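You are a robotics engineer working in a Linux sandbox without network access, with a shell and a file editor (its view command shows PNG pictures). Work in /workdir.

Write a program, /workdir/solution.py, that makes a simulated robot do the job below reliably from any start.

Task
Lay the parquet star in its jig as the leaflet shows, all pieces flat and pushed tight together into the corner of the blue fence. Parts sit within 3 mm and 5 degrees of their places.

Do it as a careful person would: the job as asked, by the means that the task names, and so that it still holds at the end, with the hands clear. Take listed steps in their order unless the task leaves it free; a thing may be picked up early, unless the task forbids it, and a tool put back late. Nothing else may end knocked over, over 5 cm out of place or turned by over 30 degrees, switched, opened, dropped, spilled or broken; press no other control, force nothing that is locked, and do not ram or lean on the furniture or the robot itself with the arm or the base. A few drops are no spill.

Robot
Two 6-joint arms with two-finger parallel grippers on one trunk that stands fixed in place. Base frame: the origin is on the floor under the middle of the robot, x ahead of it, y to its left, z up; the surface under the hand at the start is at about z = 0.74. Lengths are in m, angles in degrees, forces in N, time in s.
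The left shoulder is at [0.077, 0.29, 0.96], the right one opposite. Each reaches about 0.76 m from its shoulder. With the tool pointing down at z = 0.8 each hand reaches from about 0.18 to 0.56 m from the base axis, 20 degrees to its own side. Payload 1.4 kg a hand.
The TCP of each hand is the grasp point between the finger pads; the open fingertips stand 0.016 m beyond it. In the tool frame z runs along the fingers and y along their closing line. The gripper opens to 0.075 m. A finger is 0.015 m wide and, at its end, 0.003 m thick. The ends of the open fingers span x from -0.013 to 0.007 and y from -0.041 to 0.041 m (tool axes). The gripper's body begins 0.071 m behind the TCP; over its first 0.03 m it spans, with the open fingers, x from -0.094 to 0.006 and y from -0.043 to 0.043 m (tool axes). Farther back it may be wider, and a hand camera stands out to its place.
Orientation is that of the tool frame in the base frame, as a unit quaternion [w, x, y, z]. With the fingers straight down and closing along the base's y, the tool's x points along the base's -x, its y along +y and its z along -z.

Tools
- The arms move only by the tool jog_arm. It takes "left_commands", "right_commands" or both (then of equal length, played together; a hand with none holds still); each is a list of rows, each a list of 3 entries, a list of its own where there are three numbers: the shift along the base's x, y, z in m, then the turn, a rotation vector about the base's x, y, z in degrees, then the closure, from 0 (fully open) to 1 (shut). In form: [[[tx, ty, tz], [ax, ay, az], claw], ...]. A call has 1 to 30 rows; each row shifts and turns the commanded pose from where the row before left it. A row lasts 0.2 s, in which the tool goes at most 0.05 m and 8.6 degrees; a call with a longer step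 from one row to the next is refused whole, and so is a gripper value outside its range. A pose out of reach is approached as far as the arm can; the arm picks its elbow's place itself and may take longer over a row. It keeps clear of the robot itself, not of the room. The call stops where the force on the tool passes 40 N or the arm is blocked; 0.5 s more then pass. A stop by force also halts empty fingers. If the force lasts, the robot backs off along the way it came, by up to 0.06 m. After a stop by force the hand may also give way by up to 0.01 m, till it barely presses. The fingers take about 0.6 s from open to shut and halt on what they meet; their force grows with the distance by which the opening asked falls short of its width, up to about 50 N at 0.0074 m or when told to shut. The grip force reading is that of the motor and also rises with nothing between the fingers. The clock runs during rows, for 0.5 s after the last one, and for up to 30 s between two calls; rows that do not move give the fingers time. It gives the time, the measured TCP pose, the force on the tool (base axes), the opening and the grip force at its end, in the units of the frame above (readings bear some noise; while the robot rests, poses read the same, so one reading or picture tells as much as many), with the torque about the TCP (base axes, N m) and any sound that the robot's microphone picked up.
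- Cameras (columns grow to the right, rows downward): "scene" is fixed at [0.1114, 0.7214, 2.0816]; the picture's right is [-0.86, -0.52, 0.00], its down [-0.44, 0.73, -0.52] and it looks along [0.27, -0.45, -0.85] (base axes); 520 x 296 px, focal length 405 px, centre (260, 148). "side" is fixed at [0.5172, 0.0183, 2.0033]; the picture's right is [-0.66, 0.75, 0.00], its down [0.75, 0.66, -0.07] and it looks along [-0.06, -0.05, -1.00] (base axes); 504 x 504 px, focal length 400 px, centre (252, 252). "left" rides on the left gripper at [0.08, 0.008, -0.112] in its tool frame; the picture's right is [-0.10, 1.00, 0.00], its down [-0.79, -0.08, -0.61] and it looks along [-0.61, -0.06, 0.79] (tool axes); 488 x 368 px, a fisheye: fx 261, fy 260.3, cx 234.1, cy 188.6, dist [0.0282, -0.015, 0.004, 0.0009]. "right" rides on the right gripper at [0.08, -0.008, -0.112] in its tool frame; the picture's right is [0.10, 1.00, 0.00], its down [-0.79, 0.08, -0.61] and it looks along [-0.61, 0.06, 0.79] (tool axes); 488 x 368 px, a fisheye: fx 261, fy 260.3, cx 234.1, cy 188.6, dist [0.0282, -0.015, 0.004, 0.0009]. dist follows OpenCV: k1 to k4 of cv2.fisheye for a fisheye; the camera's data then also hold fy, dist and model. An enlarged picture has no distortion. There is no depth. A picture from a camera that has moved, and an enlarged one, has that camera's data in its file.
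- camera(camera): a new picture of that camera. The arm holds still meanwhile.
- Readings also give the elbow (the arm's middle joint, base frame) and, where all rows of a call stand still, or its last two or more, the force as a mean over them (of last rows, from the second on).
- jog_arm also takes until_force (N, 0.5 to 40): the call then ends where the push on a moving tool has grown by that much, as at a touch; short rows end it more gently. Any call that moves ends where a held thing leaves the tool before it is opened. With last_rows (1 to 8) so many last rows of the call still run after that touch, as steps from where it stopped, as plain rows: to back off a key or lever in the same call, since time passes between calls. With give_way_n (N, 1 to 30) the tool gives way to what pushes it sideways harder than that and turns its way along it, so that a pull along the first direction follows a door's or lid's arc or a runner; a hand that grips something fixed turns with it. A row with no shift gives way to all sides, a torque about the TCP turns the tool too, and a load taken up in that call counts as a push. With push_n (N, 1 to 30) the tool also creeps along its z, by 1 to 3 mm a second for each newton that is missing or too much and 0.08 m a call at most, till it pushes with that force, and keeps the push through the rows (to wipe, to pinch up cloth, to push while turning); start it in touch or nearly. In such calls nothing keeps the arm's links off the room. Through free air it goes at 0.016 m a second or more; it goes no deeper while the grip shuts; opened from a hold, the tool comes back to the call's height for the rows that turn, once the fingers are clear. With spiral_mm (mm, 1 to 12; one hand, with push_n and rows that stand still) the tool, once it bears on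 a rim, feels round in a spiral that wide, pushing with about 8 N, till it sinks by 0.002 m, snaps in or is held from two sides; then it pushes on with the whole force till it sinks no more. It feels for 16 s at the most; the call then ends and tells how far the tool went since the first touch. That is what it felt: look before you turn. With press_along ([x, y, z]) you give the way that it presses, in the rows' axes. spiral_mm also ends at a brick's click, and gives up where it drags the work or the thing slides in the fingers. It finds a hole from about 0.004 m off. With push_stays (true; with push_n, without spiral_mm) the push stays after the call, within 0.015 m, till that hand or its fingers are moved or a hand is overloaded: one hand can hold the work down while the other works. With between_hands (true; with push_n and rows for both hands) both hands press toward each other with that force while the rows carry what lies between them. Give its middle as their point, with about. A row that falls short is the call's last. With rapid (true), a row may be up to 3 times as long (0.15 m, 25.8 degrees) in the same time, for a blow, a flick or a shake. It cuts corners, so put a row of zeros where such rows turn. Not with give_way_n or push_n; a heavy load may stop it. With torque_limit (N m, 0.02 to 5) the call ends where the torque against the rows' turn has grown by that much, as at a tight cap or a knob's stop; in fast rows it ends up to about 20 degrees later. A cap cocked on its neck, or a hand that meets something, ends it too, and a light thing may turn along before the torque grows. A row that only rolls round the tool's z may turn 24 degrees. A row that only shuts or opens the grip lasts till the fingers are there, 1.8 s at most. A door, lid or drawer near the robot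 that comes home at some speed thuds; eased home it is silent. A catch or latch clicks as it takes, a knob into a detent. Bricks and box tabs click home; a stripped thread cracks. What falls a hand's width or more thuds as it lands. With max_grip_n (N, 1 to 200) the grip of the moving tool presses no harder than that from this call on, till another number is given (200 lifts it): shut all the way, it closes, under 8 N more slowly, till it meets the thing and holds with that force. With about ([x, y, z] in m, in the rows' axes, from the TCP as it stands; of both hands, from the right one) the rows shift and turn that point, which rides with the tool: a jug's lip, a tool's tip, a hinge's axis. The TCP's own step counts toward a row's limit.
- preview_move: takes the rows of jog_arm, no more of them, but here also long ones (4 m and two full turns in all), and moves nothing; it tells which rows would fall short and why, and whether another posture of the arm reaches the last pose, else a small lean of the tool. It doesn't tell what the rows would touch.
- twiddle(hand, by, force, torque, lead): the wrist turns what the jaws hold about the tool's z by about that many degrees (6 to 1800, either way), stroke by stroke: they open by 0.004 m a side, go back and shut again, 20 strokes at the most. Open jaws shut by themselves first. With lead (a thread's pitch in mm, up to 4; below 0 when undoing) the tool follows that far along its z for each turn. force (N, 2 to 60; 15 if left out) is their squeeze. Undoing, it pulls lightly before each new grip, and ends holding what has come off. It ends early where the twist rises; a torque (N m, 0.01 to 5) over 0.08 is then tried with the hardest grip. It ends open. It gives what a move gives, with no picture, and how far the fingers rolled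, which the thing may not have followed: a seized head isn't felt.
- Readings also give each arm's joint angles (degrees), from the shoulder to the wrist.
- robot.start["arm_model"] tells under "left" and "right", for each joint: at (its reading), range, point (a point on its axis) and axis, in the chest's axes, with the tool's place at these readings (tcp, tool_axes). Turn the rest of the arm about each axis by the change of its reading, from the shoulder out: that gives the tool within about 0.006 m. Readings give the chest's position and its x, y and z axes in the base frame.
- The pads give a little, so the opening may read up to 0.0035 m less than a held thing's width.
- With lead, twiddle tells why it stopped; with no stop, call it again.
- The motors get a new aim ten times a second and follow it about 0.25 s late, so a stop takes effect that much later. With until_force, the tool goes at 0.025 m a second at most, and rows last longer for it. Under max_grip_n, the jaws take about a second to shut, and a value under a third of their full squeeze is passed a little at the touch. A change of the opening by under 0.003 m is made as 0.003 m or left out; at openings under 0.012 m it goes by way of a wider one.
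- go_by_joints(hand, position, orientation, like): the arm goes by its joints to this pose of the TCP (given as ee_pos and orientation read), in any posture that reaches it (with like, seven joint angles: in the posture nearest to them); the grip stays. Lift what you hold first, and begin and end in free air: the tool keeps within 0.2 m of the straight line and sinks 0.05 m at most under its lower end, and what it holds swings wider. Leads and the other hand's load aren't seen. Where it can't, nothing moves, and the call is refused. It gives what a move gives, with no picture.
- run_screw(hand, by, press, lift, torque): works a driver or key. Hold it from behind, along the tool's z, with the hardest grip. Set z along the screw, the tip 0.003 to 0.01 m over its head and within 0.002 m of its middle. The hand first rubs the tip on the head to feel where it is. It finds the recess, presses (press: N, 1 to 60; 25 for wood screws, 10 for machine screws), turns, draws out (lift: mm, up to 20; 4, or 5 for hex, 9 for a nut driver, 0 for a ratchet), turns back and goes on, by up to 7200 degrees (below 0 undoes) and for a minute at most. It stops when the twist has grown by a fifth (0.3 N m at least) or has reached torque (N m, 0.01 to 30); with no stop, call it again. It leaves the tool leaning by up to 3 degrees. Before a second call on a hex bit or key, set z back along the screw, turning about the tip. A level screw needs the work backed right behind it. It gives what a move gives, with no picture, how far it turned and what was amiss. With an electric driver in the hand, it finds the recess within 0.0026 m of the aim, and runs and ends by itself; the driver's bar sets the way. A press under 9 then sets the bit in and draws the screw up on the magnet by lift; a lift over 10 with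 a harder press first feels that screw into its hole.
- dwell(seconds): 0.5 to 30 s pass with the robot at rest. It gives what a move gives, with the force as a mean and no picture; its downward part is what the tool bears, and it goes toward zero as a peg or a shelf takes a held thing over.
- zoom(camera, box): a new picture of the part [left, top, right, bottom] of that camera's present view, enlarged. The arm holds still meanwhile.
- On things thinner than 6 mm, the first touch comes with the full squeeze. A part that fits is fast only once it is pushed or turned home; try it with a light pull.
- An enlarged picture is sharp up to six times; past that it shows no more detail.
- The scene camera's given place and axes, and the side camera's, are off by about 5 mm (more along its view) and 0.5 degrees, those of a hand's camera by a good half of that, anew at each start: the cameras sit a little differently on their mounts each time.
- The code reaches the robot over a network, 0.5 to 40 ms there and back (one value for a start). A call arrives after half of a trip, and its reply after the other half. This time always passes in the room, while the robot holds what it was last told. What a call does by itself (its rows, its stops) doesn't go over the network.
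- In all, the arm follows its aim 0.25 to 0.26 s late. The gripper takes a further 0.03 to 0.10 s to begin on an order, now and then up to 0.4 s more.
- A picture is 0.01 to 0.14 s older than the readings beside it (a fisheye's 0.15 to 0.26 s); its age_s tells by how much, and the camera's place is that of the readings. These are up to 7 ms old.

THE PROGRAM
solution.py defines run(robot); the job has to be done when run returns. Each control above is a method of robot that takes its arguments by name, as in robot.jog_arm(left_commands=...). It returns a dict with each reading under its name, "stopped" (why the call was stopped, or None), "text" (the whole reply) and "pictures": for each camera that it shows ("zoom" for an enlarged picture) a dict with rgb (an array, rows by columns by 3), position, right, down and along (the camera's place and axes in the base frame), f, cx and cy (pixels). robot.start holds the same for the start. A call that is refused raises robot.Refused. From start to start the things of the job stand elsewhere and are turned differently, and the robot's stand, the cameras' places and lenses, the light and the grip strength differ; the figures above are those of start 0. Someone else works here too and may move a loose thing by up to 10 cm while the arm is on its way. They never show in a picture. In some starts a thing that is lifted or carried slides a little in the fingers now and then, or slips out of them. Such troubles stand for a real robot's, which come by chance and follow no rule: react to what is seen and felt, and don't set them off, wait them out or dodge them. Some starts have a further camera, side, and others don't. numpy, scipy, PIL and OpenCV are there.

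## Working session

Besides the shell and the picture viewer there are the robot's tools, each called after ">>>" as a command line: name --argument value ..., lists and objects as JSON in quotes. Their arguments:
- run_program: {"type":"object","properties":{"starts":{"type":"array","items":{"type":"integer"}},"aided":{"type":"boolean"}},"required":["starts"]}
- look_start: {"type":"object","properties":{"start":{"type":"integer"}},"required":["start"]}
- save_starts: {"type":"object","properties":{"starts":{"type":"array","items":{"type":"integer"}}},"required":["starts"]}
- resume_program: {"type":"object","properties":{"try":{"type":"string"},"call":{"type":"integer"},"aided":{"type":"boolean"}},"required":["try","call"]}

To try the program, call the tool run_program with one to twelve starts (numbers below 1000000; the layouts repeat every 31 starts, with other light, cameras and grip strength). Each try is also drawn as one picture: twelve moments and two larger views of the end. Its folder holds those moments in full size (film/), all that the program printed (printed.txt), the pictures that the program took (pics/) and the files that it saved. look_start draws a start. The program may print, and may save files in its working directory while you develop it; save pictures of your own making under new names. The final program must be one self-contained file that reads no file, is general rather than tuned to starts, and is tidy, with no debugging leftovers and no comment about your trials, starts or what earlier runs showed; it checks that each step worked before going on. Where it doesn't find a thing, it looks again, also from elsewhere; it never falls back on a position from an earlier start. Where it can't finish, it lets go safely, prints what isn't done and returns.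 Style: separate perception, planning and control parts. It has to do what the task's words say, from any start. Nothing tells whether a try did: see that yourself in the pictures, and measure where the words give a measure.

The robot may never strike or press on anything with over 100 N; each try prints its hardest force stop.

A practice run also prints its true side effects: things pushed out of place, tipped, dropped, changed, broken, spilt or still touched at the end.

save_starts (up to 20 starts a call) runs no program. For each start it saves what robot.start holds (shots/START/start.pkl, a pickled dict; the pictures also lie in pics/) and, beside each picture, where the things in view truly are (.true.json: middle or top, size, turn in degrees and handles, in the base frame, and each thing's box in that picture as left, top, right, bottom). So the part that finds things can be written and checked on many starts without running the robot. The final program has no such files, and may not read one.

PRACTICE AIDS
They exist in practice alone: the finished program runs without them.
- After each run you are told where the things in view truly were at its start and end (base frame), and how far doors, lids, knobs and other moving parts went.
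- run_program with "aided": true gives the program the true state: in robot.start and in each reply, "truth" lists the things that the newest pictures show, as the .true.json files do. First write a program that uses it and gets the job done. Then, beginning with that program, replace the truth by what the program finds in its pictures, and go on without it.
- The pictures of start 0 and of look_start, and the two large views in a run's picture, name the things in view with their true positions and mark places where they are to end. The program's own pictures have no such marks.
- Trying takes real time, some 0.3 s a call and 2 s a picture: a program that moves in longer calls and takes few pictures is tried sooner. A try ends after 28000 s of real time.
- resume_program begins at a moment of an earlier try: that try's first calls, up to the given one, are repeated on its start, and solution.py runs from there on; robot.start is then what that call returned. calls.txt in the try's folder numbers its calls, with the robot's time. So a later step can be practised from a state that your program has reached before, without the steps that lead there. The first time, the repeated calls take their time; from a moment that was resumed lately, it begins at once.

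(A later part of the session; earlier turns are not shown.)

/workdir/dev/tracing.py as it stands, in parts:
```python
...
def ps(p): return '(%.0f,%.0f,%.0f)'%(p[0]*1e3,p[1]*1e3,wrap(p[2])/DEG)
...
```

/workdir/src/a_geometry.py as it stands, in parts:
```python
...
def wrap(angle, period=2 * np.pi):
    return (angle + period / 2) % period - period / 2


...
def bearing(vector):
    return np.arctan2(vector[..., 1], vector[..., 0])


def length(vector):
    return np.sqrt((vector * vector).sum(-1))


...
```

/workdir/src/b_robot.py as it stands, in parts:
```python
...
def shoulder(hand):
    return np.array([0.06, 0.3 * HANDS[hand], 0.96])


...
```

```bash
cd /workdir; sed -n 250,490p src/f_plan.py
```

```text
            place, *choice = np.unravel_index(costs.argmin(), costs.shape)
            options.append((costs.min(), choice, relative(world.jig.pose, places[0, place]), False))
    cost, (turned, hand, grip, tilt), goal, final = min(options, key=lambda option: option[0], default=(np.inf, [0] * 4, 0, 0))
    if np.isinf(cost):
        return None
    at = grip_postures(shape, poses, piece.level)[turned, grip, tilt]
    margin = 3 * MM + np.clip(room.finger_gap(at[None], GRIP_WIDTH[shape] + 6 * MM)[0] / 2 - MM, 0, 6 * MM)
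    goal = goal - (0, 0, turned * shape.period)
    return Carry(list(HANDS)[hand], piece, at, min(GRIP_WIDTH[shape] + 2 * margin, MAX_OPENING), goal, final, cost)


def holding(load, pose, level):
    """The posture at which a load lies at this pose."""
    return upright_posture(lying(pose, level) @ inverse(load.grasp)) * (1, 1, 1, 1, 1, 0)


# ======================================================================================
# Planning: pushes, chosen by trying many in the simulation
# ======================================================================================

PIECE, HAND, WAY, SIDEWAYS, HEADING, TILT, ROLL, OPENING, RUN_UP = range(9)
LEAST_GAIN = 0.4
DRAG_SLACK = 7 * MM
PUSH_JIGGLE = np.array([0, 0, 7 * DEG, 3 * MM, 4 * DEG, 2 * DEG, 0, 0, 0.5 * MM])


@dataclass
class Push:
    """Lower the fingertips at a posture and move them level; `outcome` holds the poses expected.

    In a drag they press on the piece's top."""
    hand: str
    piece: Thing
    posture: np.ndarray
    opening: float
    stroke: np.ndarray
    outcome: dict
    gain: float
    drag: bool = False


class PushSearch:
    """Looks for the push after which cost(poses of the pieces) is least."""

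    def __init__(self, world, pieces, cost, longest, rng):
        self.room, self.pieces, self.cost, self.rng = Room(world), pieces, cost, rng
        self.level, self.steps = pieces[0].level, int(longest / SLIDE_STEP)
        self.poses = np.array([piece.pose for piece in pieces])
        self.outlines = np.array([piece.outline for piece in pieces])

    def draw(self, shares, ways, scatter, hands, count=3000):
        """Random pushes on the pieces, each about along its way."""
        rng, rows = self.rng, np.arange(count)
        pushes = np.zeros((count, 9))
        pushes[:, PIECE] = piece = rng.choice(len(shares), count, p=shares / shares.sum())
        pushes[:, HAND] = hand = rng.choice([list(HANDS).index(name) for name in hands], count)
        pushes[:, WAY] = way = ways[piece] + rng.normal(0, scatter, count)
        outlines = self.outlines[piece] - self.poses[piece, None, :2]
        sideways = cross(direction(way)[:, None], outlines)
        share = np.where(rng.random(count) < 0.5, rng.normal(0, 0.2, count), rng.uniform(-1, 1, count))
        pushes[:, SIDEWAYS] = abs(share) * np.where(share > 0, sideways.max(1), sideways.min(1))
        faces, sides = -normals(outlines), length(np.roll(outlines, -1, 1) - outlines)
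        face = ((faces * direction(way)[:, None]).sum(-1) * (sides > MM) + rng.uniform(0, 0.4, (count, 4))).argmax(1)
        offset = self.poses[piece, :2] - np.array([shoulder(name)[:2] for name in HANDS])[hand]
        style = rng.choice(4, count, p=(0.4, 0.15, 0.3, 0.15))
        square_on = bearing(faces[rows, face]) + np.pi * rng.integers(0, 2, count) + np.pi / 2 * (style == 1)
        pushes[:, HEADING] = np.where(style < 2, square_on, bearing(offset) + rng.normal(0, 20 * DEG, count))
        pushes[:, TILT] = np.clip((length(offset) - 0.45) * 3.6 + rng.normal(0.1, 0.22, count), -10 * DEG, 50 * DEG)
        widest = np.clip(sides[rows, face] - 18 * MM, 14 * MM, MAX_OPENING)
        pushes[:, OPENING] = (style == 0) * (rng.random(count) < 0.8) * widest * rng.choice((0.75, 1), count)
        stretched = (length(offset) > 0.63) & (style != 0) & (rng.random(count) < (length(offset) - 0.6) / 0.1)
        pushes[stretched, HEADING] = (bearing(offset) + rng.normal(0, 6 * DEG, count))[stretched]
        pushes[stretched, TILT] = rng.uniform(45, 66, stretched.sum()) * DEG
        pushes[stretched, ROLL] = rng.uniform(-90, 90, stretched.sum()) * DEG
        pushes[:, RUN_UP] = rng.uniform(3 * MM, 7 * MM, count)
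        return pushes

    def prepare(self, pushes, most):
        """The pushes that a hand can make, with their first postures, longest strokes and effort."""
        ways, piece = direction(pushes[:, WAY]), pushes[:, PIECE].astype(int)
        starts = posture(np.zeros(3), *pushes[:, [HEADING, TILT, ROLL]].T)
        tips = apply(tool_frame(starts)[:, None], finger_corners(pushes[:, OPENING])[:, :, 0])
        starts[:, 2] = self.level + FINGER_HEIGHT + MM - tips[..., 2].min((1, 2))
        prints, _ = finger_prints(starts, pushes[:, OPENING], self.level + THICKNESS)
        starts[:, :2] = self.poses[piece, :2] + pushes[:, [SIDEWAYS]] * ways[:, ::-1] * (-1, 1) - 0.17 * ways
        for _ in range(7):
            apart = gap(prints + starts[:, None, None, :2], self.outlines[piece, None]).min(1)
            starts[:, :2] += (apart - pushes[:, RUN_UP])[:, None] * ways
        keep = np.flatnonzero(apart < pushes[:, RUN_UP] + MM)
        keep = keep[self.reachable(pushes[keep], starts[keep])]
        gaps = self.room.finger_gap(starts[keep], pushes[keep, OPENING])
        keep, gaps = keep[gaps > MM][:most], gaps[gaps > MM][:most]
        pushes, starts = pushes[keep], starts[keep]
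        marks = np.linspace(0, self.steps, 8)
        path = shifted(starts[:, None], SLIDE_STEP * marks[:, None] * ways[keep, None])
        free = np.cumprod(self.reachable(pushes, path) & (self.room.body_gap(path, pushes[:, [OPENING]]) > 3 * MM), 1).sum(1)
        effort = np.exp(-gaps / (1.5 * MM)) + 0.1 * abs(pushes[:, ROLL]) + 0.1 * np.maximum(pushes[:, TILT] - 0.6, 0)
        effort += self.room.misgiving(starts)
        return pushes[free > 1], starts[free > 1], marks[free - 1][free > 1], effort[free > 1]

    def reachable(self, pushes, postures):
        able = np.zeros(postures.shape[:-1], bool)
        for index, hand in enumerate(HANDS):
            able[pushes[:, HAND] == index] = self.room.joint_room(hand, postures[pushes[:, HAND] == index]) > 0
        return able

    def rate(self, pushes, starts, longest, effort, repeats=1):
        """The cost after each push and each step of it, over repeats with errors, and the poses."""
        errors = self.rng.normal(0, 1, (repeats, 3)) * (np.arange(repeats) > 0)[:, None]
        prints, _ = finger_prints(starts, pushes[:, OPENING], self.level + THICKNESS)
        prints = prints + 1.3 * MM * errors[:, None, None, None, :2]
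        poses = slide([piece.shape for piece in self.pieces], self.poses, self.room.walls(self.level),
                      prints.reshape(-1, 2, 4, 2), np.tile(direction(pushes[:, WAY]), (repeats, 1)), self.steps + 1,
                      np.repeat(np.exp(0.35 * errors[:, 2]), len(pushes)))
        costs = self.cost(poses).reshape(repeats, len(pushes), -1).mean(0)
        steps = np.arange(self.steps + 1)
        costs = sum(share * costs[:, np.maximum(steps + lag, 0)] for lag, share in zip(range(-3, 2), (0.1, 0.2, 0.3, 0.3, 0.1)))
        return np.where(steps <= longest[:, None], costs + effort[:, None] + 0.025 * steps, np.inf), poses

    def best(self, pushes):
        """The best of these pushes and of their neighbours, or None if none is worth making."""
        for most, kept in ((200, 10), (110, 8)):
            batch = self.prepare(pushes, most)
            if not len(batch[0]):
                return None
            leaders = np.argsort(self.rate(*batch)[0].min(1))[:kept]
            batch = [part[leaders] for part in batch]
            jiggled = np.tile(batch[0], (30, 1))
            pushes = np.vstack([batch[0], jiggled + self.rng.normal(0, 1, jiggled.shape) * PUSH_JIGGLE])
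        costs, poses = self.rate(*batch, repeats=9)
        index, step = np.unravel_index(costs.argmin(), costs.shape)
        push, start = batch[0][index], batch[1][index]
        gain = float(self.cost(self.poses[None, None])[0, 0] - costs.min())
        if gain < LEAST_GAIN:
            return None
        return Push(list(HANDS)[int(push[HAND])], self.pieces[int(push[PIECE])], start, push[OPENING],
                    step * SLIDE_STEP * direction(push[WAY]), dict(zip(self.pieces, poses[index, max(step - 1, 0)])), gain)

    def best_drag(self, hands):
        """The best way to draw the first piece along a free path with a fingertip on its top."""
        piece, steps = self.pieces[0], np.arange(self.steps + 1)
        strokes = SLIDE_STEP * steps[:, None] * direction(np.arange(0, 360, 10) * DEG)[:, None]
        poses = np.tile(self.poses, strokes.shape[:2] + (1, 1))
        poses[:, :, 0, :2] += strokes
        gaps = Room(self.room.world, but=piece).piece_gap(piece.shape, poses[:, :, 0], self.level)
        free = np.cumprod(gaps > min(gaps[0, 0], 3 * MM) - 0.3 * MM, 1)
        costs = np.where(free, self.cost(poses) + 0.025 * steps, np.inf)
        best = np.unravel_index(costs.argmin(), costs.shape)
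        gain, way = costs[0, 0] - costs[best], strokes[best[0], 1] / SLIDE_STEP
        point, stroke = raised(piece.pose[:2] + 4 * MM * way, self.level + THICKNESS), strokes[best] + DRAG_SLACK * way
        touch = fingertip_on(self.room, point, stroke, hands) if gain > 2 else None
        return touch and Push(touch[0], piece, *touch[1:], stroke, {piece: poses[best][0]}, gain, drag=True)


def fingertip_on(room, point, stroke, hands):
    """The hand, posture and opening with which a fingertip best rests on a point and makes a stroke."""
    options = []
    for hand, (roll, opening) in itertools.product(hands, ((0, 0), (np.pi / 2, MAX_OPENING), (-np.pi / 2, MAX_OPENING))):
        aside, tilt = np.array(list(itertools.product(np.arange(-20, 21, 5), np.arange(45 if roll else 0, 70, 2)))).T * DEG
        postures = posture(np.zeros(3), bearing(point[:2] - shoulder(hand)[:2]) + aside, tilt, roll)
        tips = apply(tool_frame(postures), finger_corners(opening)[:, 0].reshape(-1, 3))
        lowest = tips[..., 2:] < tips[..., 2:].min(1, keepdims=True) + MM
        postures = shifted(postures, point - (tips * lowest).sum(1) / lowest.sum(1))
        path = shifted(postures, np.linspace(0, 1, 4)[:, None, None] * stroke)
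        spare, gaps = room.joint_room(hand, path).min(0), room.body_gap(path, opening).min(0)
        costs = np.exp(-spare / (5 * DEG)) + np.exp(-gaps / (8 * MM)) + 0.5 * tilt + 1e3 * (gaps < 3 * MM)
        options.append((costs.min(), hand, postures[costs.argmin()], opening))
    cost, *touch = min(options, key=lambda option: option[0])
    return touch if cost < 4 else None


def misfit(shape, poses, target):
    """About how far a piece's corners are from where they belong."""
    return np.hypot(length(poses[..., :2] - target[:2]), 0.7 * shape.radius * wrap(poses[..., 2] - target[2], shape.period))


def plan_seating(world, targets, rng, hands=tuple(HANDS)):
    """The push that brings pieces nearest to their targets, given as (pose, tolerance) in the room."""
    pieces = list(targets) + [piece for piece in world.pieces if piece.present and piece.level == BOARD and piece not in targets]

    def cost(poses):
        return sum(np.hypot(misfit(piece.shape, poses[:, :, i], target), tolerance) / MM
                   for i, (piece, (target, tolerance)) in enumerate(targets.items()))

    errors = np.array([misfit(piece.shape, piece.pose, target) for piece, (target, _) in targets.items()])
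    ways = np.array([bearing(target[:2] - piece.pose[:2] + MM) for piece, (target, _) in targets.items()])
    search = PushSearch(world, pieces, cost, min(errors.max() * 1.2 + 22 * MM, 80 * MM), rng)
    return search.best(search.draw(errors**2, ways, 30 * DEG, hands))


def grip_reach():
    """How far from its shoulder a hand grips, for headings from 0 to 180 degrees off the arm's."""
    radii = np.arange(0.3, 0.75, 0.004)
    tips = raised(shoulder("left")[:2] + np.outer(radii, (1, 0)), TABLE + 8 * MM)[:, None, None]
    postures = posture(tips, np.arange(0, 181, 5)[:, None] * DEG, TILTS)
    return (radii[:, None] * (joint_room(backward("left", tool_frame(postures))) > LEAST_JOINT_ROOM).any(-1)).max(0)


GRIP_REACH = grip_reach()
NEAREST_GRIP = 0.26


def grip_lack(shape, poses, others, margin):
    """About how far a piece has to move before a hand can grip it among these outlines."""
    points, headings = placed(GRIPS[shape][:, :2], poses), poses[..., None, 2] + GRIPS[shape][:, 2]
    arms = points - np.array([shoulder(hand)[:2] for hand in HANDS]).reshape((2,) + (1,) * (points.ndim - 1) + (2,))
    reach = np.interp(abs(wrap(headings - bearing(arms))), np.arange(0, 181, 5) * DEG, GRIP_REACH)
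    out_of_reach = np.maximum(np.maximum((length(arms) - reach).min(0), NEAREST_GRIP - points[..., 0]) + margin, 0)
    pads = np.array(list(itertools.product((-14 * MM, 0, 14 * MM), np.array([-1, 1]) * (GRIP_WIDTH[shape] / 2 + 5 * MM))))
    pads = (points[..., None, :] + rotated(pads, headings[..., None])).reshape(poses.shape[:-1] + (-1, 2))
    across = normals(others)
    apart = (across @ pads.swapaxes(-1, -2)[..., None, :, :] - (across * others).sum(-1)[..., None]).max(-2).min(-2)
    cramped = np.maximum(5 * MM + margin / 2 - apart.reshape(headings.shape + (-1,)).min(-1), 0)
    return (out_of_reach + 1.5 * cramped + 8 * MM * GRIPS[shape][:, 3]).min(-1)


def plan_fetch(world, piece, margin, rng, hands=tuple(HANDS)):
    """The push or drag that brings a piece nearest to where it can be gripped."""
    pieces = [piece] + [other for other in world.pieces if other is not piece and other.present
                        and other.level == piece.level and gap(other.outline, piece.outline) < 0.11]
    walls = Room(world).walls(piece.level)
    shoulders = np.array([shoulder(hand)[:2] for hand in HANDS])

    def remoteness(poses):
        beyond = np.maximum(length(poses[..., None, :2] - shoulders).min(-1) - 0.7 + 4 * margin, 0)
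        return 1.5 * beyond + 3 * np.maximum(outside(poses[..., :2], world.work_area) + 10 * MM, 0)

    def cost(poses):
        some = poses[:, ::3]
        others = [placed(other.shape.outline, some[:, :, i]) for i, other in enumerate(pieces) if i]
        others = np.stack(others + [np.broadcast_to(wall, some.shape[:2] + wall.shape) for wall in walls], 2)
        shoved = length(some[:, :, 1:, :2] - search.poses[1:, :2]).sum(-1) * (0.1 if piece.level == TABLE else 1)
        total = grip_lack(piece.shape, some[:, :, 0], others, margin) + remoteness(some).sum(-1) + shoved
        return np.repeat(total, 3, 1)[:, :poses.shape[1]] / (3 * MM)

    search = PushSearch(world, pieces, cost, 84 * MM, rng)
    shares = np.array([4.0] + [gap(other.outline, piece.outline) < 15 * MM for other in pieces[1:]])
    plans = search.best(search.draw(shares, np.full(len(pieces), np.pi), 80 * DEG, hands, 5000)), search.best_drag(hands)
    trust_in_drags = 0.3 if piece.shape is STRIP else 0.9
    return max(filter(None, plans), key=lambda plan: plan.gain * (trust_in_drags if plan.drag else 1), default=None)
```

```bash
cd /workdir; cat src/g_control.py src/h_job.py
```

```text
from f_plan import *

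# ======================================================================================
# Control: moving an arm, gripping, putting down and pushing
# ======================================================================================

ROWS_PER_CALL = 30
BLOCKED = 6 * MM


class Arm:
    """Moves one arm so that its tool truly follows postures, as far as the world knows its errors."""

    def __init__(self, robot, world, hand):
        self.robot, self.world, self.hand = robot, world, hand
        self.take(robot.start)
        self.aim, self.asked, self.load = self.reading, self.opening, None
        self.posture, self.aim_known = self.present_posture(), True

    def take(self, reply):
        self.reading, self.opening = read_tool(reply, self.hand), reply[self.hand + "_gripper_width"]

    @property
    def tool(self):
        return self.world.tool(self.hand, self.reading)

    @property
    def lag(self):
        """How far the fingertips are from where they were sent."""
        return fingertips(self.tool) - self.posture[:3]

    def present_posture(self):
        return upright_posture(self.tool)

    def play(self, postures, rest=1):
        """Sends the tool through postures, a row each, and tells whether it got to the end."""
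        closure, rows = float(np.clip(1 - self.asked / MAX_OPENING, 0, 1)), []
        if len(postures):
            self.posture = postures[-1]
            for aim in forward(self.hand, within_limits(self.world.joints_for(self.hand, tool_frame(postures)))):
                shift, spin = aim[:3, 3] - self.aim[:3, 3], rotation_vector(aim[:3, :3] @ self.aim[:3, :3].T) / DEG
                parts = 1 + int(max(length(shift) / 0.049, length(spin) / 8.5))
                rows += [[(shift / parts).tolist(), (spin / parts).tolist(), closure]] * parts
                self.aim = aim
        rows += [[[0, 0, 0], [0, 0, 0], closure]] * rest
        for first in range(0, len(rows), ROWS_PER_CALL):
            reply = self.robot.jog_arm(**{self.hand + "_commands": rows[first:first + ROWS_PER_CALL]})
            self.take(reply)
            if reply["stopped"]:
                self.recover()
                return False
        return True

    def recover(self):
        """After a stop the robot aims at where the tool has come to rest."""
        self.take(self.robot.dwell(seconds=1))
        self.aim, self.posture, self.aim_known = self.reading, self.present_posture(), False

    def straight(self, goal, stride=9 * MM, rest=1):
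        return self.play(line(self.posture, goal, stride), rest)

    def travel(self, goal, opening=None):
        """Rises clear of the pieces and goes to a posture in free air."""
        top = cruising(self.posture, self.load)
        rise = line(self.posture, top, 12 * MM) if top[2] > self.posture[2] + MM else np.zeros((0, 6))
        if opening is not None and abs(opening - self.asked) > MM:
            if len(rise) and not self.play(rise, 0):
                return False
            rise, self.asked = rise[:0], opening
        if not self.play(np.vstack([rise, route(self.world, self.hand, top, goal, self.load)]), 2):
            return False
        astray = length(self.reading[:3, 3] - self.aim[:3, 3])
        if astray > (9 * MM if self.aim_known else 3 * MM):
            self.aim = self.reading
            self.straight(self.posture, rest=2)
        self.aim_known = True
        return True

    def lower(self, goal):
        """Comes down to a posture and tells whether nothing was in the way."""
        free = self.straight(goal) and self.lag[2] < BLOCKED
        if not free:
            self.world.mishaps.append(goal)
        return free

    def set_opening(self, opening):
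        self.asked = opening
        self.play([])

    def look(self, calibrate=False):
        view = View(self.robot.camera(camera=self.hand)["pictures"][self.hand])
        if calibrate:
            self.world.calibrate_mount(self.hand, view, self.opening)
        self.world.observe(self.hand, view, self.reading, self.opening, self.load)
        return view

    def holds(self, shape):
        return -5 * MM < self.opening - GRIP_WIDTH[shape] < 2.5 * MM

    def pick(self, plan):
        """Grips a piece; if that fails, the fingers are open again."""
        if not (self.travel(cruising(plan.posture), plan.opening) and self.lower(plan.posture)):
            return False
        planned = tool_frame(plan.posture)
        slip = (inverse(self.tool) @ planned)[:3, 3] * (1, 0, 1)
        self.set_opening(0)
        if not self.holds(plan.piece.shape):
            self.world.mishaps.append(plan.posture)
            self.set_opening(plan.opening)
            return False
        self.load = Load(plan.piece, frame(slip) @ inverse(planned) @ plan.piece.frame)
        plan.piece.present, plan.piece.in_hand = False, True
        return True

    def put_down(self, goal):
        """Lowers the load to a pose in the jig's frame, and tells whether it got there."""
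        def there():
            pose = compose(self.world.jig.pose, goal)
            return holding(self.load, pose, self.world.level_at(pose[:2]))

        for _ in range(2):
            if not (self.travel(cruising(there(), self.load)) and self.holds(self.load.piece.shape)):
                return False
            self.look()
            if length(there()[:2] - self.posture[:2]) > 1.5 * MM:
                self.straight(cruising(there(), self.load))
            if self.lower(shifted(there(), (0, 0, -MM))):
                return True
        return False

    def let_go(self, spread):
        """Opens the fingers a little and notes that the load lies under them."""
        load, self.load = self.load, None
        self.world.put_by(self.hand, load.piece, flat_pose(self.tool @ load.grasp), spread)
        self.set_opening(GRIP_WIDTH[load.piece.shape] + 2 * RELEASE)

    def push(self, plan):
        """Makes a push and draws back from the piece; tells whether the fingers got down to it."""
        if not (self.travel(cruising(plan.posture), plan.opening) and self.lower(plan.posture)):
            return False
        way = plan.stroke / max(length(plan.stroke), MM)
        if self.straight(shifted(plan.posture, plan.stroke), 6 * MM):
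            back = min(4 * MM - min(self.lag[:2] @ way, 0), length(plan.stroke))
            self.straight(shifted(self.posture, -back * way), rest=0)
        return True

    def drag(self, plan):
        """Draws a piece along by its top; the arm's give sets the force."""
        if not self.travel(cruising(plan.posture), plan.opening):
            return False
        depth = np.interp(length(plan.posture[:2] - shoulder(self.hand)[:2]), (0.4, 0.7), (4 * MM, 11 * MM))
        return self.straight(shifted(plan.posture, (0, 0, -depth))) and self.straight(shifted(self.posture, plan.stroke), 6 * MM)
from g_control import *

# ======================================================================================
# The job
# ======================================================================================

# Views of the table for the left hand, mirrored for the right: x, y, z, heading, tilt.
SURVEY = [(0.45, 0.17, 0.93, -20, 10), (0.52, 0.15, 0.91, -35, 18), (0.60, 0.34, 0.93, 0, 28), (0.50, 0.36, 0.93, 0, 10),
          (0.38, 0.18, 0.93, -10, 0), (0.38, 0.45, 0.93, 5, 0), (0.26, 0.36, 0.95, 0, 0)]
WIDER_SURVEY = [(0.26, 0.14, 0.93, -25, 0), (0.26, 0.56, 0.93, 25, 0), (0.40, 0.57, 0.91, 25, 10), (0.53, 0.52, 0.90, 20, 24),
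                (0.63, 0.40, 0.88, -5, 35), (0.60, 0.20, 0.90, -20, 32), (0.50, 0.30, 0.90, -50, 15), (0.36, 0.02, 0.92, -30, 5)]
PARKED = (0.26, 0.42, 0.95, 0, 0)
# The error that a laid piece may keep, by the number of tries that did not lessen it.
ALLOWANCES = np.array([1.5, 1.8, 2.4, 2.4, 2.4, 2.4, 3, 3, 4]) * MM
STEPS_PER_SLOT = 40


def sided(hand, view):
    x, y, z, heading, tilt = view
    return posture((x, y * HANDS[hand], z), heading * HANDS[hand] * DEG, tilt * DEG)


class Unfinished(Exception):
    """The job cannot be brought to its end."""


class Job:
    def __init__(self, robot):
        self.world = World(robot.start)
        self.arms = {hand: Arm(robot, self.world, hand) for hand in HANDS}
        self.arm = self.arms["right"]
        self.rng = np.random.default_rng(0)
        self.laid = {}
        self.setbacks = Counter()

    def use(self, hand):
        """Makes this the working arm, with the other out of its way."""
        if hand != self.arm.hand:
            self.park(self.arm)
            self.arm = self.arms[hand]
        return self.arm

    def park(self, arm):
        goal = sided(arm.hand, PARKED)
        if length(goal[:3] - arm.posture[:3]) > 0.1:
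            arm.travel(goal)

    # ---- looking

    def all_found(self):
        found = [piece.shape for piece in self.world.pieces if piece.present]
        return all(found.count(shape) >= PIECES_PER_SHAPE for shape in PIECE_SHAPES)

    def survey(self):
        for hand in HANDS:
            arm = self.use(hand)
            for index, view in enumerate(SURVEY):
                arm.travel(sided(hand, view), MAX_OPENING)
                picture = arm.look(calibrate=index == 0)
                if self.world.jig and index < 4:
                    self.world.leaflet.watch(picture, self.world.jig)
        self.search_table(WIDER_SURVEY)
        if not self.world.jig:
            raise Unfinished("the jig was not found")
        self.world.note_area()

    def search_table(self, views):
        """Looks from more places, each time a little differently, till every piece is found."""
        for hand in sorted(HANDS, key=lambda hand: hand != self.arm.hand):
            for view in views:
                if self.all_found():
                    return
                self.use(hand).travel(sided(hand, view + self.rng.uniform(-1, 1, 5) * (0.015, 0.03, 0.01, 12, 2)))
                self.arm.look()

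    def inspect(self, hand, piece, near=None, shunned=()):
        """Looks at where a piece should be, from elsewhere if need be; tells whether it was seen."""
        arm, tried = self.use(hand), []
        for _ in range(3):
            tried.append(viewpoint(self.world, hand, piece, arm.posture if near is None else near, [*shunned, *tried]))
            arm.travel(tried[-1])
            arm.look()
            if piece.seen_at < self.world.pictures:
                self.world.loosen(piece, UNSURE / 2)
            elif not self.world.surprised:
                break
        piece.present = piece.seen_at > self.world.pictures - len(tried)
        part_overlaps(self.world)
        return piece.present

    def just_seen(self, hand, piece):
        """Whether this hand's last picture, taken close by, showed the piece."""
        return (hand == self.arm.hand and piece.seen_at == self.world.pictures
                and length(self.arm.posture[:2] - piece.pose[:2]) < 0.12)

    def checked(self, planner):
        """A plan that is made, or made anew, after a close look with the hand that is to act."""
        plan = planner(tuple(HANDS), None)
        if plan is None or self.just_seen(plan.hand, plan.piece):
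            return plan, plan is None
        if not self.inspect(plan.hand, plan.piece, plan.posture):
            return None, False
        return planner((plan.hand,), plan.piece), False

    # ---- acting

    def carry(self, plan):
        """Carries a piece and tells whether it was put down where planned."""
        arm, piece = self.use(plan.hand), plan.piece
        if not arm.pick(plan):
            self.world.loosen(piece, UNSURE / 2)
            self.inspect(plan.hand, piece)
            return False
        done = arm.put_down(plan.goal)
        if not done and arm.holds(piece.shape):
            arm.travel(cruising(plan.posture, arm.load))
            arm.lower(plan.posture)
        arm.let_go(UNSURE / 4 if done else 2 * UNSURE)
        return self.inspect(plan.hand, piece) and done

    def push(self, plan):
        arm = self.use(plan.hand)
        pushed = arm.drag(plan) if plan.drag else arm.push(plan)
        for piece, pose in plan.outcome.items():
            way = misfit(piece.shape, pose, piece.pose)
            if pushed:
                self.world.state[piece.index] = pose
            slack = (1.5 * MM if piece is plan.piece else 0.3 * MM) + 0.25 * way
            self.world.loosen(piece, slack * np.array([1, 1, 1.5 / piece.shape.radius]))
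        self.inspect(plan.hand, plan.piece)

    # ---- the pattern

    def target(self, slot):
        """A slot's pose in the jig's frame for now."""
        if slot.leeway:
            later = SLOTS[SLOTS.index(slot) + 2]
            if later not in self.laid or self.error(later) > 3 * MM:
                return slot.pose - (slot.leeway, 0, 0)
        return slot.pose

    def error(self, slot):
        return misfit(slot.shape, relative(self.world.jig.pose, self.laid[slot].pose), self.target(slot))

    def tolerance(self, slot):
        return 1.0 if self.target(slot) is slot.pose else 3.0

    def loose_pieces(self):
        return [piece for piece in self.world.pieces if piece.present and piece not in self.laid.values()]

    def fetch(self, pieces):
        """Pushes one of these pieces toward where it can be gripped."""
        def lack(piece):
            others = [other.outline for other in self.world.pieces if other.present and other is not piece]
            return grip_lack(piece.shape, piece.pose, np.array(others), 0) + 10 * MM * self.setbacks[piece]

        piece = min(pieces, key=lack)
        self.setbacks[piece] += 1
        margin = min(10 + 4 * self.setbacks[piece], 30) * MM
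        plan, _ = self.checked(lambda hands, _: plan_fetch(self.world, piece, margin, self.rng, hands) if piece.present else None)
        if plan:
            self.push(plan)

    def move(self, pieces, target):
        """Takes one step toward having one of these pieces at target, or off the board with none.

        Gives the piece once it has been put down there.
        """
        def planner(hands, chosen):
            plans = [plan_carry(self.world, piece, target, self.rng, hands, 2.5 * MM if self.setbacks[piece] < 5 else MM)
                     for piece in ([chosen] if chosen else pieces)]
            return min(filter(None, plans), key=lambda plan: plan.cost + self.setbacks[plan.piece] / 2, default=None)

        plan, hopeless = self.checked(planner)
        if hopeless:
            self.fetch(pieces)
        elif plan and self.carry(plan):
            return plan.piece if plan.final else None
        elif plan:
            self.setbacks[plan.piece] += 1
        return None

    def fill(self, slot):
        """Takes one step toward having a piece at this slot."""
        loose = self.loose_pieces()
        kin = [piece for piece in loose if piece.shape is slot.shape]
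        place = compose(self.world.jig.pose, slot.pose)
        in_the_way = [piece for piece in loose if piece.level == BOARD
                      and gap(piece.outline, placed(slot.shape.outline, place)) < 45 * MM]
        nearly_there = [piece for piece in in_the_way if piece in kin and misfit(slot.shape, piece.pose, place) < 25 * MM]
        if not kin:
            self.search_table(SURVEY + WIDER_SURVEY)
        elif nearly_there:
            self.laid[slot] = nearly_there[0]
        elif any(piece not in kin for piece in in_the_way) or len(in_the_way) > 1:
            self.move(in_the_way, None)
        elif piece := self.move(in_the_way or kin, self.target(slot)):
            self.laid[slot] = piece

    def lay_anew(self, slot):
        """Tries to lift a piece that pushing does not seat, and to put it down again."""
        piece = self.laid.pop(slot)
        for _ in range(3):
            if piece.present and self.move([piece], self.target(slot)):
                self.laid[slot] = piece
                return

    def excess(self, slot):
        """A laid piece's error as a share of what it may keep."""
        return self.error(slot) / self.tolerance(slot) / ALLOWANCES[min(self.setbacks[slot], len(ALLOWANCES) - 1)]

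    def tighten(self):
        """Takes one step toward having the laid pieces in their places; tells whether any was left."""
        def planner(hands, _):
            targets = {piece: (compose(self.world.jig.pose, self.target(slot)), 0.6 * MM * self.tolerance(slot) ** 1.5)
                       for slot, piece in self.laid.items() if piece.present}
            return plan_seating(self.world, targets, self.rng, hands)

        worst = max(self.laid, key=self.excess)
        if self.excess(worst) < 1:
            return False
        errors = {slot: self.error(slot) for slot in self.laid}
        plan, hopeless = self.checked(planner)
        if plan:
            self.push(plan)
        elif hopeless:
            self.world.loosen(self.laid[worst], UNSURE / 8)
            self.inspect(self.arm.hand, self.laid[worst], shunned=[self.arm.posture])
        if max(error - self.error(slot) for slot, error in errors.items() if error > errors[worst] / 2) < 0.6 * MM + errors[worst] / 10:
            self.setbacks[worst] += 1
            if self.setbacks[worst] % 4 == 0 and self.excess(worst) > 1:
                self.lay_anew(worst)
        return True

    def check_laid(self):
        """Looks for laid pieces that have gone missing, and forgets those that have left the board."""
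        for slot, piece in list(self.laid.items()):
            if not (piece.present or self.inspect(self.arm.hand, piece)) or piece.level != BOARD:
                del self.laid[slot]

    def complete(self, slots):
        """Works till these slots are filled and tight."""
        for _ in range(STEPS_PER_SLOT):
            self.check_laid()
            empty = [slot for slot in slots if slot not in self.laid]
            if empty:
                self.fill(empty[0])
            elif not self.tighten():
                return
        raise Unfinished(f"piece {len(slots)} of {len(SLOTS)} ({slots[-1].shape.name}) could not be laid")

    def review(self):
        """Looks over the whole star anew, from several sides."""
        for piece in self.laid.values():
            self.world.loosen(piece, UNSURE / 10)
        for slot in SLOTS:
            self.setbacks[slot] = 0
            if slot.shape is SQUARE:
                piece = self.laid[slot]
                self.inspect("left" if slot.pose[1] > -PANEL / 2 else "right", piece)

    def do(self):
        self.survey()
        for count in range(1, len(SLOTS) + 1):
            self.complete(SLOTS[:count])
        self.review()
        self.complete(SLOTS)


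def run(robot):
    job = Job(robot)
    try:
        job.do()
        print("The parquet star is laid.")
    except Unfinished as reason:
        print(f"Not done: {reason}.")
    job.park(job.arm)
```

```bash
cd /workdir; cat dev/real.py dev/tracing.py dev/lg.sh dev/ed.py dev/m.py; cat dev/mock.py; ls runs | tail -20; df -h /workdir | tail -1
```

```text
# tracing for runs on the simulated robot
from tracing import *
from t12 import draw
import copy
N=[0]; SNAP=True
def before_obs(W,hand,view,reading,opening,load=None):
    N[0]+=1
    if SNAP:
        pic=dict(PIC[0]); pic['rgb']=cv2.imencode('.png',pic['rgb'])[1]
        pickle.dump((W,hand,pic,reading,opening,load),open('snap/%03d.pkl'%N[0],'wb'))
    return fingertips(W.tool(hand,reading)),{p:(p.pose,p.present) for p in W.pieces},load and load.grasp
def after_obs(W,r,c,hand,view,reading,opening,load=None):
    d=(fingertips(view.camera@inverse(view.mount))-c[0])*1e3; ev=[]
    for p in W.pieces:
        if p not in c[1]: ev.append('+'+nm(p)+ps(p.pose))
        elif c[1][p][1] and not p.present: ev.append('LOST %s %.2f'%(nm(p),p.score))
        elif p.present and not c[1][p][1]: ev.append('FOUND '+nm(p)+ps(p.pose))
        elif p.present and misfit(p.shape,p.pose,c[1][p][0])>4*MM: ev.append('%s moved %.0f'%(nm(p),misfit(p.shape,p.pose,c[1][p][0])*1e3))
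    if load: ev.append('held %.2f %s %.1f'%(load.score,((load.grasp-c[2])[:3,3]*1e3),rotation_vector(load.grasp[:3,:3]@c[2][:3,:3].T)[1]/DEG))
    seen=[p for p in W.things if p.seen_at==W.pictures]
    log('      pic',N[0],hand[0],'tip',d,'seen',len(seen),'%.2f'%np.mean([p.score for p in seen] or [0]),'J%.2f'%W.jig.score if W.jig in seen else '',' '.join(ev))
    im=PIC[0]['rgb'].copy()
    for p in W.things: draw(view,im,p.shape,p.pose,p.level,(0,255,0) if p.seen_at==W.pictures else (255,0,255))
    if load:
        P=view.pixels(apply(inverse(view.mount)@load.grasp,raised(along(closed(load.piece.shape.outline),.004)[0],THICKNESS))); cv2.polylines(im,[np.int32(P*16)],True,(0,255,255),1,cv2.LINE_AA,4)
    cv2.imwrite('%d.jpg'%N[0],im[...,::-1],[cv2.IMWRITE_JPEG_QUALITY,92])
PIC=[None]
wrapm(View,'__init__',lambda v,pic:PIC.__setitem__(0,pic))
wrapm(World,'observe',before_obs,after_obs)
wrapm(Arm,'take',None,lambda a,r,c,reply:(setattr(a,'reply',reply),reply.get('stopped') and log('   STOPPED',reply['stopped'])))
wrapm(Arm,'lower',None,lambda a,r,c,g:log('    lower',r,a.lag*1e3,'F',np.array(a.reply[a.hand+'_contact_force'])))
wrapm(Arm,'straight',None,lambda a,r,c,g,stride=0,rest=1:stride==6*MM and log('    stroke lag',a.lag*1e3,'F',np.array(a.reply[a.hand+'_contact_force'])))
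wrapm(Arm,'pick',None,lambda a,r,c,p:log('    picked',r,'%.1f'%(a.opening*1e3)))
def go(robot,upto=None):
    os.makedirs('snap',exist_ok=True); job,res=main(robot,upto=upto); print(res); pickle.dump(job.world,open('world.pkl','wb'))
    for cam in ('side','scene'):
        try:
            v=View(robot.start['pictures'][cam]); c=v.pixels(v.local(raised(placed(np.array([[-.122,-.122]]),job.world.jig.pose),BOARD)))[0]
            r=robot.zoom(camera=cam,box=[int(x) for x in np.r_[c-60,c+60]]); cv2.imwrite('end.png',r['pictures']['zoom']['rgb'][...,::-1]); break
        except Exception: pass
# development tracing: wraps the program's methods, writes log.txt
import sys,time,pickle,copyreg,traceback,functools,os
import h_job as H
from h_job import *
import h_job,g_control,f_plan
np.set_printoptions(suppress=True,linewidth=200,precision=1)
SH={s.name:s for s in PIECE_SHAPES+(JIG,)}
def _shape(n): return SH[n]
copyreg.pickle(Shape,lambda s:(_shape,(s.name,)))
def _slot(i): return SLOTS[i]
copyreg.pickle(Slot,lambda s:(_slot,(SLOTS.index(s),)))
NAMES='A B S1 T1 T2 D1 D2 D4 D3 S2 S3 D6 D5 D8 D7 S4 T3 T4 C D'.split()
LOG=[None]; T0=[time.time()]; COUNT={}
def log(*a):
    print('%4d'%(time.time()-T0[0]),*a,file=LOG[0],flush=True)
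def nm(p): return {'m':'m','w':'w','o':'s','c':'t','a':'r','j':'J'}[p.shape.name[0]]+(str(p.world.pieces.index(p)) if p.shape is not JIG else '')
def ps(p): return '(%.0f,%.0f,%.0f)'%(p[0]*1e3,p[1]*1e3,wrap(p[2])/DEG)
def pp(P): return '(%.0f,%.0f,%.0f h%.0f t%.0f r%.0f)'%(*(P[:3]*1e3),wrap(P[3])/DEG,P[4]/DEG,P[5]/DEG)
def errs(job,all=False):
    out=[]
    for s,p in job.laid.items():
        e=relative(job.world.jig.pose,p.pose)-job.target(s)
        if all or job.error(s)>1.0*MM: out.append('%s(%.1f,%.1f,%.1f)'%(NAMES[SLOTS.index(s)],e[0]*1e3,e[1]*1e3,wrap(e[2],s.shape.period)/DEG))
    return ' '.join(out)
def wrapm(cls,name,before=None,after=None):
    f=getattr(cls,name)
    @functools.wraps(f)
    def g(self,*a,**k):
        c=before(self,*a,**k) if before else None; r=f(self,*a,**k)
        if after: after(self,r,c,*a,**k)
        return r
    setattr(cls,name,g)
def count(k): COUNT[k]=COUNT.get(k,0)+1
wrapm(Job,'complete',lambda j,s:log('=====',NAMES[len(s)-1]))
wrapm(Job,'carry',lambda j,p:(count('carry'),log('CARRY',p.hand,nm(p.piece),ps(p.piece.pose),pp(p.posture),'open %.0f'%(p.opening*1e3),'->',ps(p.goal),'final' if p.final else 'STAGE','cost %.1f'%p.cost)),
      lambda j,r,c,p:log('   carried',r,'off',((relative(j.world.jig.pose,p.piece.pose)-p.goal)[:2]*1e3),'%.1f'%(wrap(relative(j.world.jig.pose,p.piece.pose)[2]-p.goal[2],p.piece.shape.period)/DEG)))
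wrapm(Job,'push',lambda j,p:(count('push'),log('DRAG' if p.drag else 'PUSH',p.hand,nm(p.piece),ps(p.piece.pose),pp(p.posture),'open %.0f'%(p.opening*1e3),'by',(p.stroke*1e3).round(),'gain %.1f'%p.gain,'expect',ps(p.outcome[p.piece]))),
      lambda j,r,c,p:log('   pushed',ps(p.piece.pose),'miss',(p.piece.pose-p.outcome[p.piece])[:2]*1e3,'%.1f'%(wrap((p.piece.pose-p.outcome[p.piece])[2],p.piece.shape.period)/DEG),'|',errs(j)))
wrapm(Job,'lay_anew',lambda j,s:(count('anew'),log('ANEW',NAMES[SLOTS.index(s)],errs(j))))
wrapm(Job,'review',None,lambda j,r,c:log('REVIEW',errs(j)))
wrapm(Job,'fetch',lambda j,p:(count('fetch'),log('fetch',[nm(q) for q in p])))
wrapm(Job,'search_table',lambda j,p:None if j.all_found() else (count('search'),log('SEARCH, have',sum(p.present for p in j.world.pieces))))
def main(robot,Job_=Job,upto=None,logfile='log.txt'):
    LOG[0]=open(logfile,'w'); T0[0]=time.time(); COUNT.clear(); job=Job_(robot); c0=time.process_time(); res='DONE'
    if upto: del SLOTS[upto:]
    try: job.do()
    except Unfinished as e: res='UNFINISHED '+str(e)
    except Exception: res='CRASH '+traceback.format_exc()[-700:]
    log(res,COUNT,'cpu %.0f'%(time.process_time()-c0)); log(errs(job,True))
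    try: job.park(job.arm)
    except Exception: pass
    return job,res+' %s cpu %.0f max err %.1f'%(COUNT,time.process_time()-c0,max([job.error(s) for s in job.laid]+[0])*1e3)
#!/bin/bash
# compact log: lg.sh run [from-pattern] [lines]
sed 's/np.float64//g' /workdir/runs/$1/log.txt | awk -v p="${2:-}" 'p==""||$0~p{on=1} on' | grep -Ev "lower True|picked True|stroke lag" | awk '!/ pic /||/LOST|FOUND|moved|\+[mwstr]|seen 0/' | sed -E 's/^ *[0-9]+ +//; s/tip \[[^]]*\] //; s/([0-9]\.[0-9])[0-9]/\1/g; s/  +/ /g' | cut -c1-${W:-170} | head -${3:-60}
A,B,C,D,E,F,G,H=['/workdir/src/'+n for n in 'a_geometry.py b_robot.py c_vision.py d_world.py e_slide.py f_plan.py g_control.py h_job.py'.split()]
def sub(path, old, new, count=1):
    s=open(path).read(); assert s.count(old)>=1, (path, old[:80]); open(path,'w').write(s.replace(old,new,count))
def between(path, start, end, new):
    s=open(path).read(); i=s.index(start); j=s.index(end,i) if end else len(s); open(path,'w').write(s[:i]+new+s[j:])
import sys,cv2; sys.path[:0]=['/workdir/dev']
from view import mosaic
d=sys.argv[1]; cols=int(sys.argv[2]); names=sys.argv[3:]
ims=[cv2.imread('/workdir/runs/%s/%s.%s'%(d,n,'jpg' if n.isdigit() else 'png'))[...,::-1].copy() for n in names]
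for im,n in zip(ims,names): cv2.putText(im,n,(4,14),0,.5,(255,255,0),1)
mosaic(ims,cols)
# planning-only test: perfect perception, pushes by the slide simulation with errors
import sys; sys.path[:0]=['/workdir/src','/workdir/dev']
from tracing import *
LAY=pickle.load(open('/workdir/dev/layouts.pkl','rb'))
def relax(shapes,poses,walls):
    n=len(shapes); O=np.array([s.outline for s in shapes]+list(walls)); X=np.vstack([poses,np.zeros((len(walls),3))])
    M=np.array([SQUARE.area/s.area*np.array([1,1,(.78*s.radius)**-2]) for s in shapes]+[[0,0,0]]*len(walls))
    I,J=np.array([(i,j) for i,j in itertools.combinations(range(len(O)),2) if i<n]).T; Q=placed(O,X); k=gap(Q[I],Q[J])<.003; I,J=I[k],J[k]
    for _ in range(150 if len(I) else 0):
        Q=placed(O,X); a,nn,pt,g=contacts(Q[I],Q[J])
        if a.min()>-3e-5: break
        r,e=np.nonzero(g<0); Ji=-np.c_[nn[r],cross(pt[r,e]-X[I[r],:2],nn[r])]; Jj=np.c_[nn[r],cross(pt[r,e]-X[J[r],:2],nn[r])]
        lam=-.45*g[r,e]/((Ji**2*M[I[r]]).sum(1)+(Jj**2*M[J[r]]).sum(1)); np.add.at(X,I[r],M[I[r]]*Ji*lam[:,None]); np.add.at(X,J[r],M[J[r]]*Jj*lam[:,None])
    return X[:n]
class MArm:
    def __init__(s,world,hand,rng): s.world,s.hand,s.rng=world,hand,rng; s.posture=sided(hand,PARKED); s.load=None
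    def travel(s,goal,opening=None):
        P=route(s.world,s.hand,cruising(s.posture,s.load),goal,s.load); r=Room(s.world).joint_room(s.hand,P).min()/DEG
        if r<-4: log('   route short',round(r,1),pp(s.posture),pp(goal))
        s.posture=goal; return True
    def look(s):
        s.world.pictures+=1; count('look'); s.world.surprised=False
        for p in s.world.pieces:
            if p.present: p.seen_at=s.world.pictures
    def pick(s,plan):
        s.travel(cruising(plan.posture)); s.load=Load(plan.piece,inverse(tool_frame(plan.posture))@plan.piece.frame); plan.piece.present=False; return True
    def put_down(s,goal):
        s.pose=compose(s.world.jig.pose,goal); s.travel(cruising(holding(s.load,s.pose,s.world.level_at(s.pose[:2])),s.load)); return True
    def let_go(s,spread): s.world.put(s.load.piece,s.pose+s.rng.normal(0,1,3)*(.0008,.0008,.01),spread); s.load=None
    def drag(s,plan):
        s.travel(cruising(plan.posture)); s.real=dict(plan.outcome); s.posture=shifted(plan.posture,plan.stroke); return True
    def push(s,plan):
        s.travel(cruising(plan.posture)); P=list(plan.outcome); lv=P[0].level
        pr,_=finger_prints(plan.posture[None],np.array([plan.opening]),lv+THICKNESS); n=int(round(length(plan.stroke)/SLIDE_STEP))
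        if n:
          H=slide([p.shape for p in P],np.array([p.pose for p in P]),Room(s.world).walls(lv),pr+s.rng.normal(0,.001,2),plan.stroke[None]/length(plan.stroke),n,np.exp(s.rng.normal(0,.3)))
          s.real=dict(zip(P,relax([p.shape for p in P],H[0,-1].copy(),Room(s.world).walls(lv))))
        else: s.real={}
        s.posture=shifted(plan.posture,plan.stroke); s.before={p:p.pose for p in P}; return True
class MJob(Job):
    def __init__(s,i):
        st=pickle.load(open('/workdir/shots/0/start.pkl','rb')); W=s.world=World(st); s.rng=np.random.default_rng(i); s.laid={}; s.setbacks=Counter()
        s.arms={h:MArm(W,h,s.rng) for h in HANDS}; s.arm=s.arms['right']; J,P=LAY[i]; W.put(W.add(JIG),J)
        W.leaflet.evidence=-length((W.leaflet.places-(.105,-.13,0)))
        for n,p in P:
            sh=SH[[k for k in SH if k.split()[0]==n.split()[0]][0]]
            if sum(q.shape is sh for q in W.pieces)<4 and Room(W).piece_gap(sh,np.array(p)[None],TABLE)[0]>-.003: W.put(W.add(sh),np.array(p))
        for sh in PIECE_SHAPES:
            while sum(q.shape is sh for q in W.pieces)<4:
                p=np.r_[s.rng.uniform(.58,.7),s.rng.choice([-1,1])*s.rng.uniform(.25,.5),np.pi/2+s.rng.normal(0,.15)]
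                if Room(W).piece_gap(sh,p[None],TABLE)[0]>.012 and W.level_at(p[:2])==TABLE: W.put(W.add(sh),p)
    def survey(s): s.world.note_area()
    def inspect(s,hand,piece,near=None,shunned=()):
        for p,pose in getattr(s.arm,'real',{}).items(): s.world.state[p.index]=pose
        s.arm.real={}
        return Job.inspect(s,hand,piece,near,shunned)
def picture(job,k=700):
    im=np.full((int(.8*k),int(1.5*k),3),200,np.uint8); f=lambda P:np.int32(np.c_[(.75-P[:,1])*k,(.92-P[:,0])*k]*16)
    R=Room(job.world)
    for P,c in [(R.board,(190,160,100)),(R.fences[0],(30,60,160)),(R.fences[1],(30,60,160)),(job.world.leaflet.outline(job.world.jig),(255,255,255))]: cv2.fillPoly(im,[f(P)],c,cv2.LINE_AA,4)
    for p in R.pieces:
        cv2.fillPoly(im,[f(p.outline)],{'m':(240,220,170),'w':(80,50,40),'o':(210,140,60),'c':(170,60,40),'a':(120,110,110)}[p.shape.name[0]],cv2.LINE_AA,4)
        cv2.putText(im,nm(p),tuple(f(p.pose[None])[0]//16-(8,-3)),0,.35,(0,0,255),1)
    return im
if __name__=='__main__':
    os.makedirs('/tmp/mock',exist_ok=True)
    for i in map(int,sys.argv[1:]):
        job,res=main(i,MJob,logfile='/tmp/mock/%d.txt'%i); print(i,res,flush=True); cv2.imwrite('/tmp/mock/%d.png'%i,picture(job)[...,::-1])
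017_start58
017_start60
018_start56
019_start62
019_start64
019_start65
019_start67
019_start71
019_start73
020_start0
021_start0
021_start3
022_start3
023_start3
024_start10
024_start17
024_start19
024_start20
024_start22
024_start27
/dev/vda        252G  3.6G   78G   5% /
```

```bash
cd /workdir; grep -E "DRAG|PUSH|stroke lag|pushed|CARRY|carried" runs/024_start22/log.txt | sed 's/np.float64//g' | cut -c1-170 | head -16; echo; grep -E "DRAG|PUSH|stroke lag|pushed|CARRY|carried" runs/024_start19/log.txt | cut -c1-170 | head -6;  echo; for s in 10 17 20 27; do grep -E "DRAG|PUSH|stroke lag|pushed|CARRY|carried" runs/024_start$s/log.txt | cut -c1-170 | head -9; echo; done
cat > /tmp/far.py <<'E'
import sys; sys.path[:0]=['/workdir/src','/workdir/dev']
from tracing import *
LAY=pickle.load(open('/workdir/dev/layouts.pkl','rb'))
print((GRIP_REACH*1e3).round())
for i in range(31):
    J,P=LAY[i]
    for n,p in P:
        p=np.array(p); d=[p[:2]-shoulder(h)[:2] for h in HANDS]; k=np.argmin([length(x) for x in d]); r=length(d[k])
        if r>.695: print(i,n,ps(p),'r %.0f'%(r*1e3),'rel yaw %.0f'%(wrap(p[2]-bearing(d[k]))/DEG))
E
python /tmp/far.py
```

```text
  54 DRAG left t3 (791,148,-85) (799,142,796 h-32 t69 r90) open 75 by [-90.  16.] gain 69.1 expect (708,163,-85)
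  58     stroke lag [ 0.22  1.31 -2.31] F [ 4.6 -1.3 -3.2]
  63    pushed (796,148,-84) miss [ 88.49 -15.35] 0.7 | 
  67 DRAG left t3 (797,147,-84) (806,140,796 h-32 t69 r90) open 75 by [-90.  16.] gain 69.1 expect (715,162,-84)
  71     stroke lag [-0.13  0.83 -1.98] F [ 4.5 -0.9 -4.1]
  76    pushed (795,147,-84) miss [ 80.59 -15.06] -0.2 | 
  79 DRAG left t3 (795,147,-84) (804,140,796 h-32 t69 r90) open 75 by [-90.  16.] gain 69.1 expect (713,161,-84)
  83     stroke lag [-0.07  1.44 -2.79] F [ 4.9 -1.  -3.7]
  89    pushed (794,147,-84) miss [ 81.15 -14.06] 0.0 | 
  92 DRAG left t3 (794,147,-84) (803,140,796 h-32 t69 r90) open 75 by [-90.  16.] gain 69.1 expect (711,162,-84)
  96     stroke lag [ 0.09  1.27 -2.77] F [ 4.  -1.  -2.2]
 101    pushed (793,147,-85) miss [ 81.07 -14.49] -0.2 | 
 103 DRAG left t3 (793,147,-85) (801,140,796 h-32 t69 r90) open 75 by [-90.  16.] gain 69.1 expect (710,162,-85)
 107     stroke lag [ 0.59  2.31 -3.03] F [ 5.2 -0.2 -3.4]
 115    pushed (790,148,-85) miss [ 79.57 -13.35] -0.5 | 
 118 DRAG left t3 (790,149,-85) (800,142,796 h-32 t67 r90) open 75 by [-90.  16.] gain 76.5 expect (708,164,-85)

  89 DRAG left t19 (786,429,-84) (797,435,795 h25 t65 r-90) open 75 by [-90. -16.] gain 68.9 expect (703,414,-84)
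  93     stroke lag [2.72 0.38 5.84] F [ 4.3  0.8 -0.9]
  99    pushed (759,432,-77) miss [55.99 18.36] 6.5 | 

  55 DRAG left s7 (780,356,2) (795,353,794 h-6 t61 r90) open 75 by [-86. -31.] gain 51.8 expect (701,327,2)
  59     stroke lag [ 6.93  1.27 14.04] F [ 5.4  1.2 -1.2]
  63    pushed (714,332,-4) miss [12.79  4.77] -6.3 | 
  63 CARRY left s7 (714,332,-4) (718,332,749 h-4 t45 r0) open 73 -> (-55,-55,0) final cost 0.7
  74    carried True off [ 1.56 -0.12] -0.2

  79 DRAG left r2 (775,344,3) (791,343,794 h3 t61 r-90) open 75 by [-74. -43.] gain 45.6 expect (708,305,3)
  83     stroke lag [5.06 1.9  8.66] F [ 4.2  1.  -1.7]
  87    pushed (746,330,3) miss [38.08 24.49] 0.5 | 
  87 CARRY left r2 (746,330,3) (732,329,749 h3 t45 r0) open 46 -> (-209,-186,-114) STAGE cost 8.3
  99    carried True off [-5.34  3.27] 0.1
  99 CARRY left r2 (380,-15,-115) (382,-10,758 h-115 t-15 r0) open 46 -> (-33,-130,90) final cost 2.7
 114    carried True off [-4.05  5.27] -0.6

  54 DRAG right s15 (746,-150,14) (764,-147,792 h7 t55 r90) open 75 by [-67.   0.] gain 37.1 expect (686,-150,14)
  58     stroke lag [ 7.14  0.52 12.12] F [5.5 0.6 0.2]
  61    pushed (692,-152,14) miss [ 6.25 -1.58] -0.6 | 
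  61 CARRY right s15 (692,-152,14) (682,-154,749 h14 t45 r0) open 73 -> (-70,-79,0) final cost 3.4
  73    carried True off [-2.48  0.31] -0.7

  55 DRAG left w6 (789,220,143) (800,215,795 h-21 t65 r90) open 75 by [-90.  16.] gain 64.5 expect (706,235,143)
  59     stroke lag [ 4.94 -0.5  12.74] F [ 4.5 -1.1  0.6]
  62    pushed (709,232,142) miss [ 2.96 -2.58] -0.8 | 
  62 CARRY left w6 (709,232,142) (713,231,749 h-16 t45 r0) open 57 -> (-102,-74,67) final cost 0.8
  75    carried True off [-1.13  2.26] 1.2

[680. 676. 676. 672. 668. 664. 656. 652. 640. 632. 620. 608. 596. 580. 568. 552. 536. 528. 528. 528. 536. 544. 556. 564. 500. 332.   0.   0.   0.   0.   0.   0.   0.   0.   0.   0.   0.]
2 cherry triangle (769,308,-56) r 709 rel yaw -57
10 oak square (792,345,91) r 733 rel yaw 87
15 ash strip (730,-613,0) r 740 rel yaw 25
17 ash strip (773,351,3) r 715 rel yaw -1
19 cherry triangle (782,442,-83) r 735 rel yaw -94
20 cherry triangle (754,477,-168) r 716 rel yaw 178
20 oak square (757,-154,13) r 712 rel yaw 1
22 cherry triangle (781,161,-84) r 734 rel yaw -73
23 cherry triangle (763,-215,-158) r 708 rel yaw -165
24 oak square (787,390,-159) r 733 rel yaw -166
25 walnut diamond (772,271,66) r 713 rel yaw 68
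27 walnut diamond (794,231,144) r 737 rel yaw 149
29 oak square (770,357,35) r 712 rel yaw 30
29 oak square (760,-239,58) r 703 rel yaw 53
```

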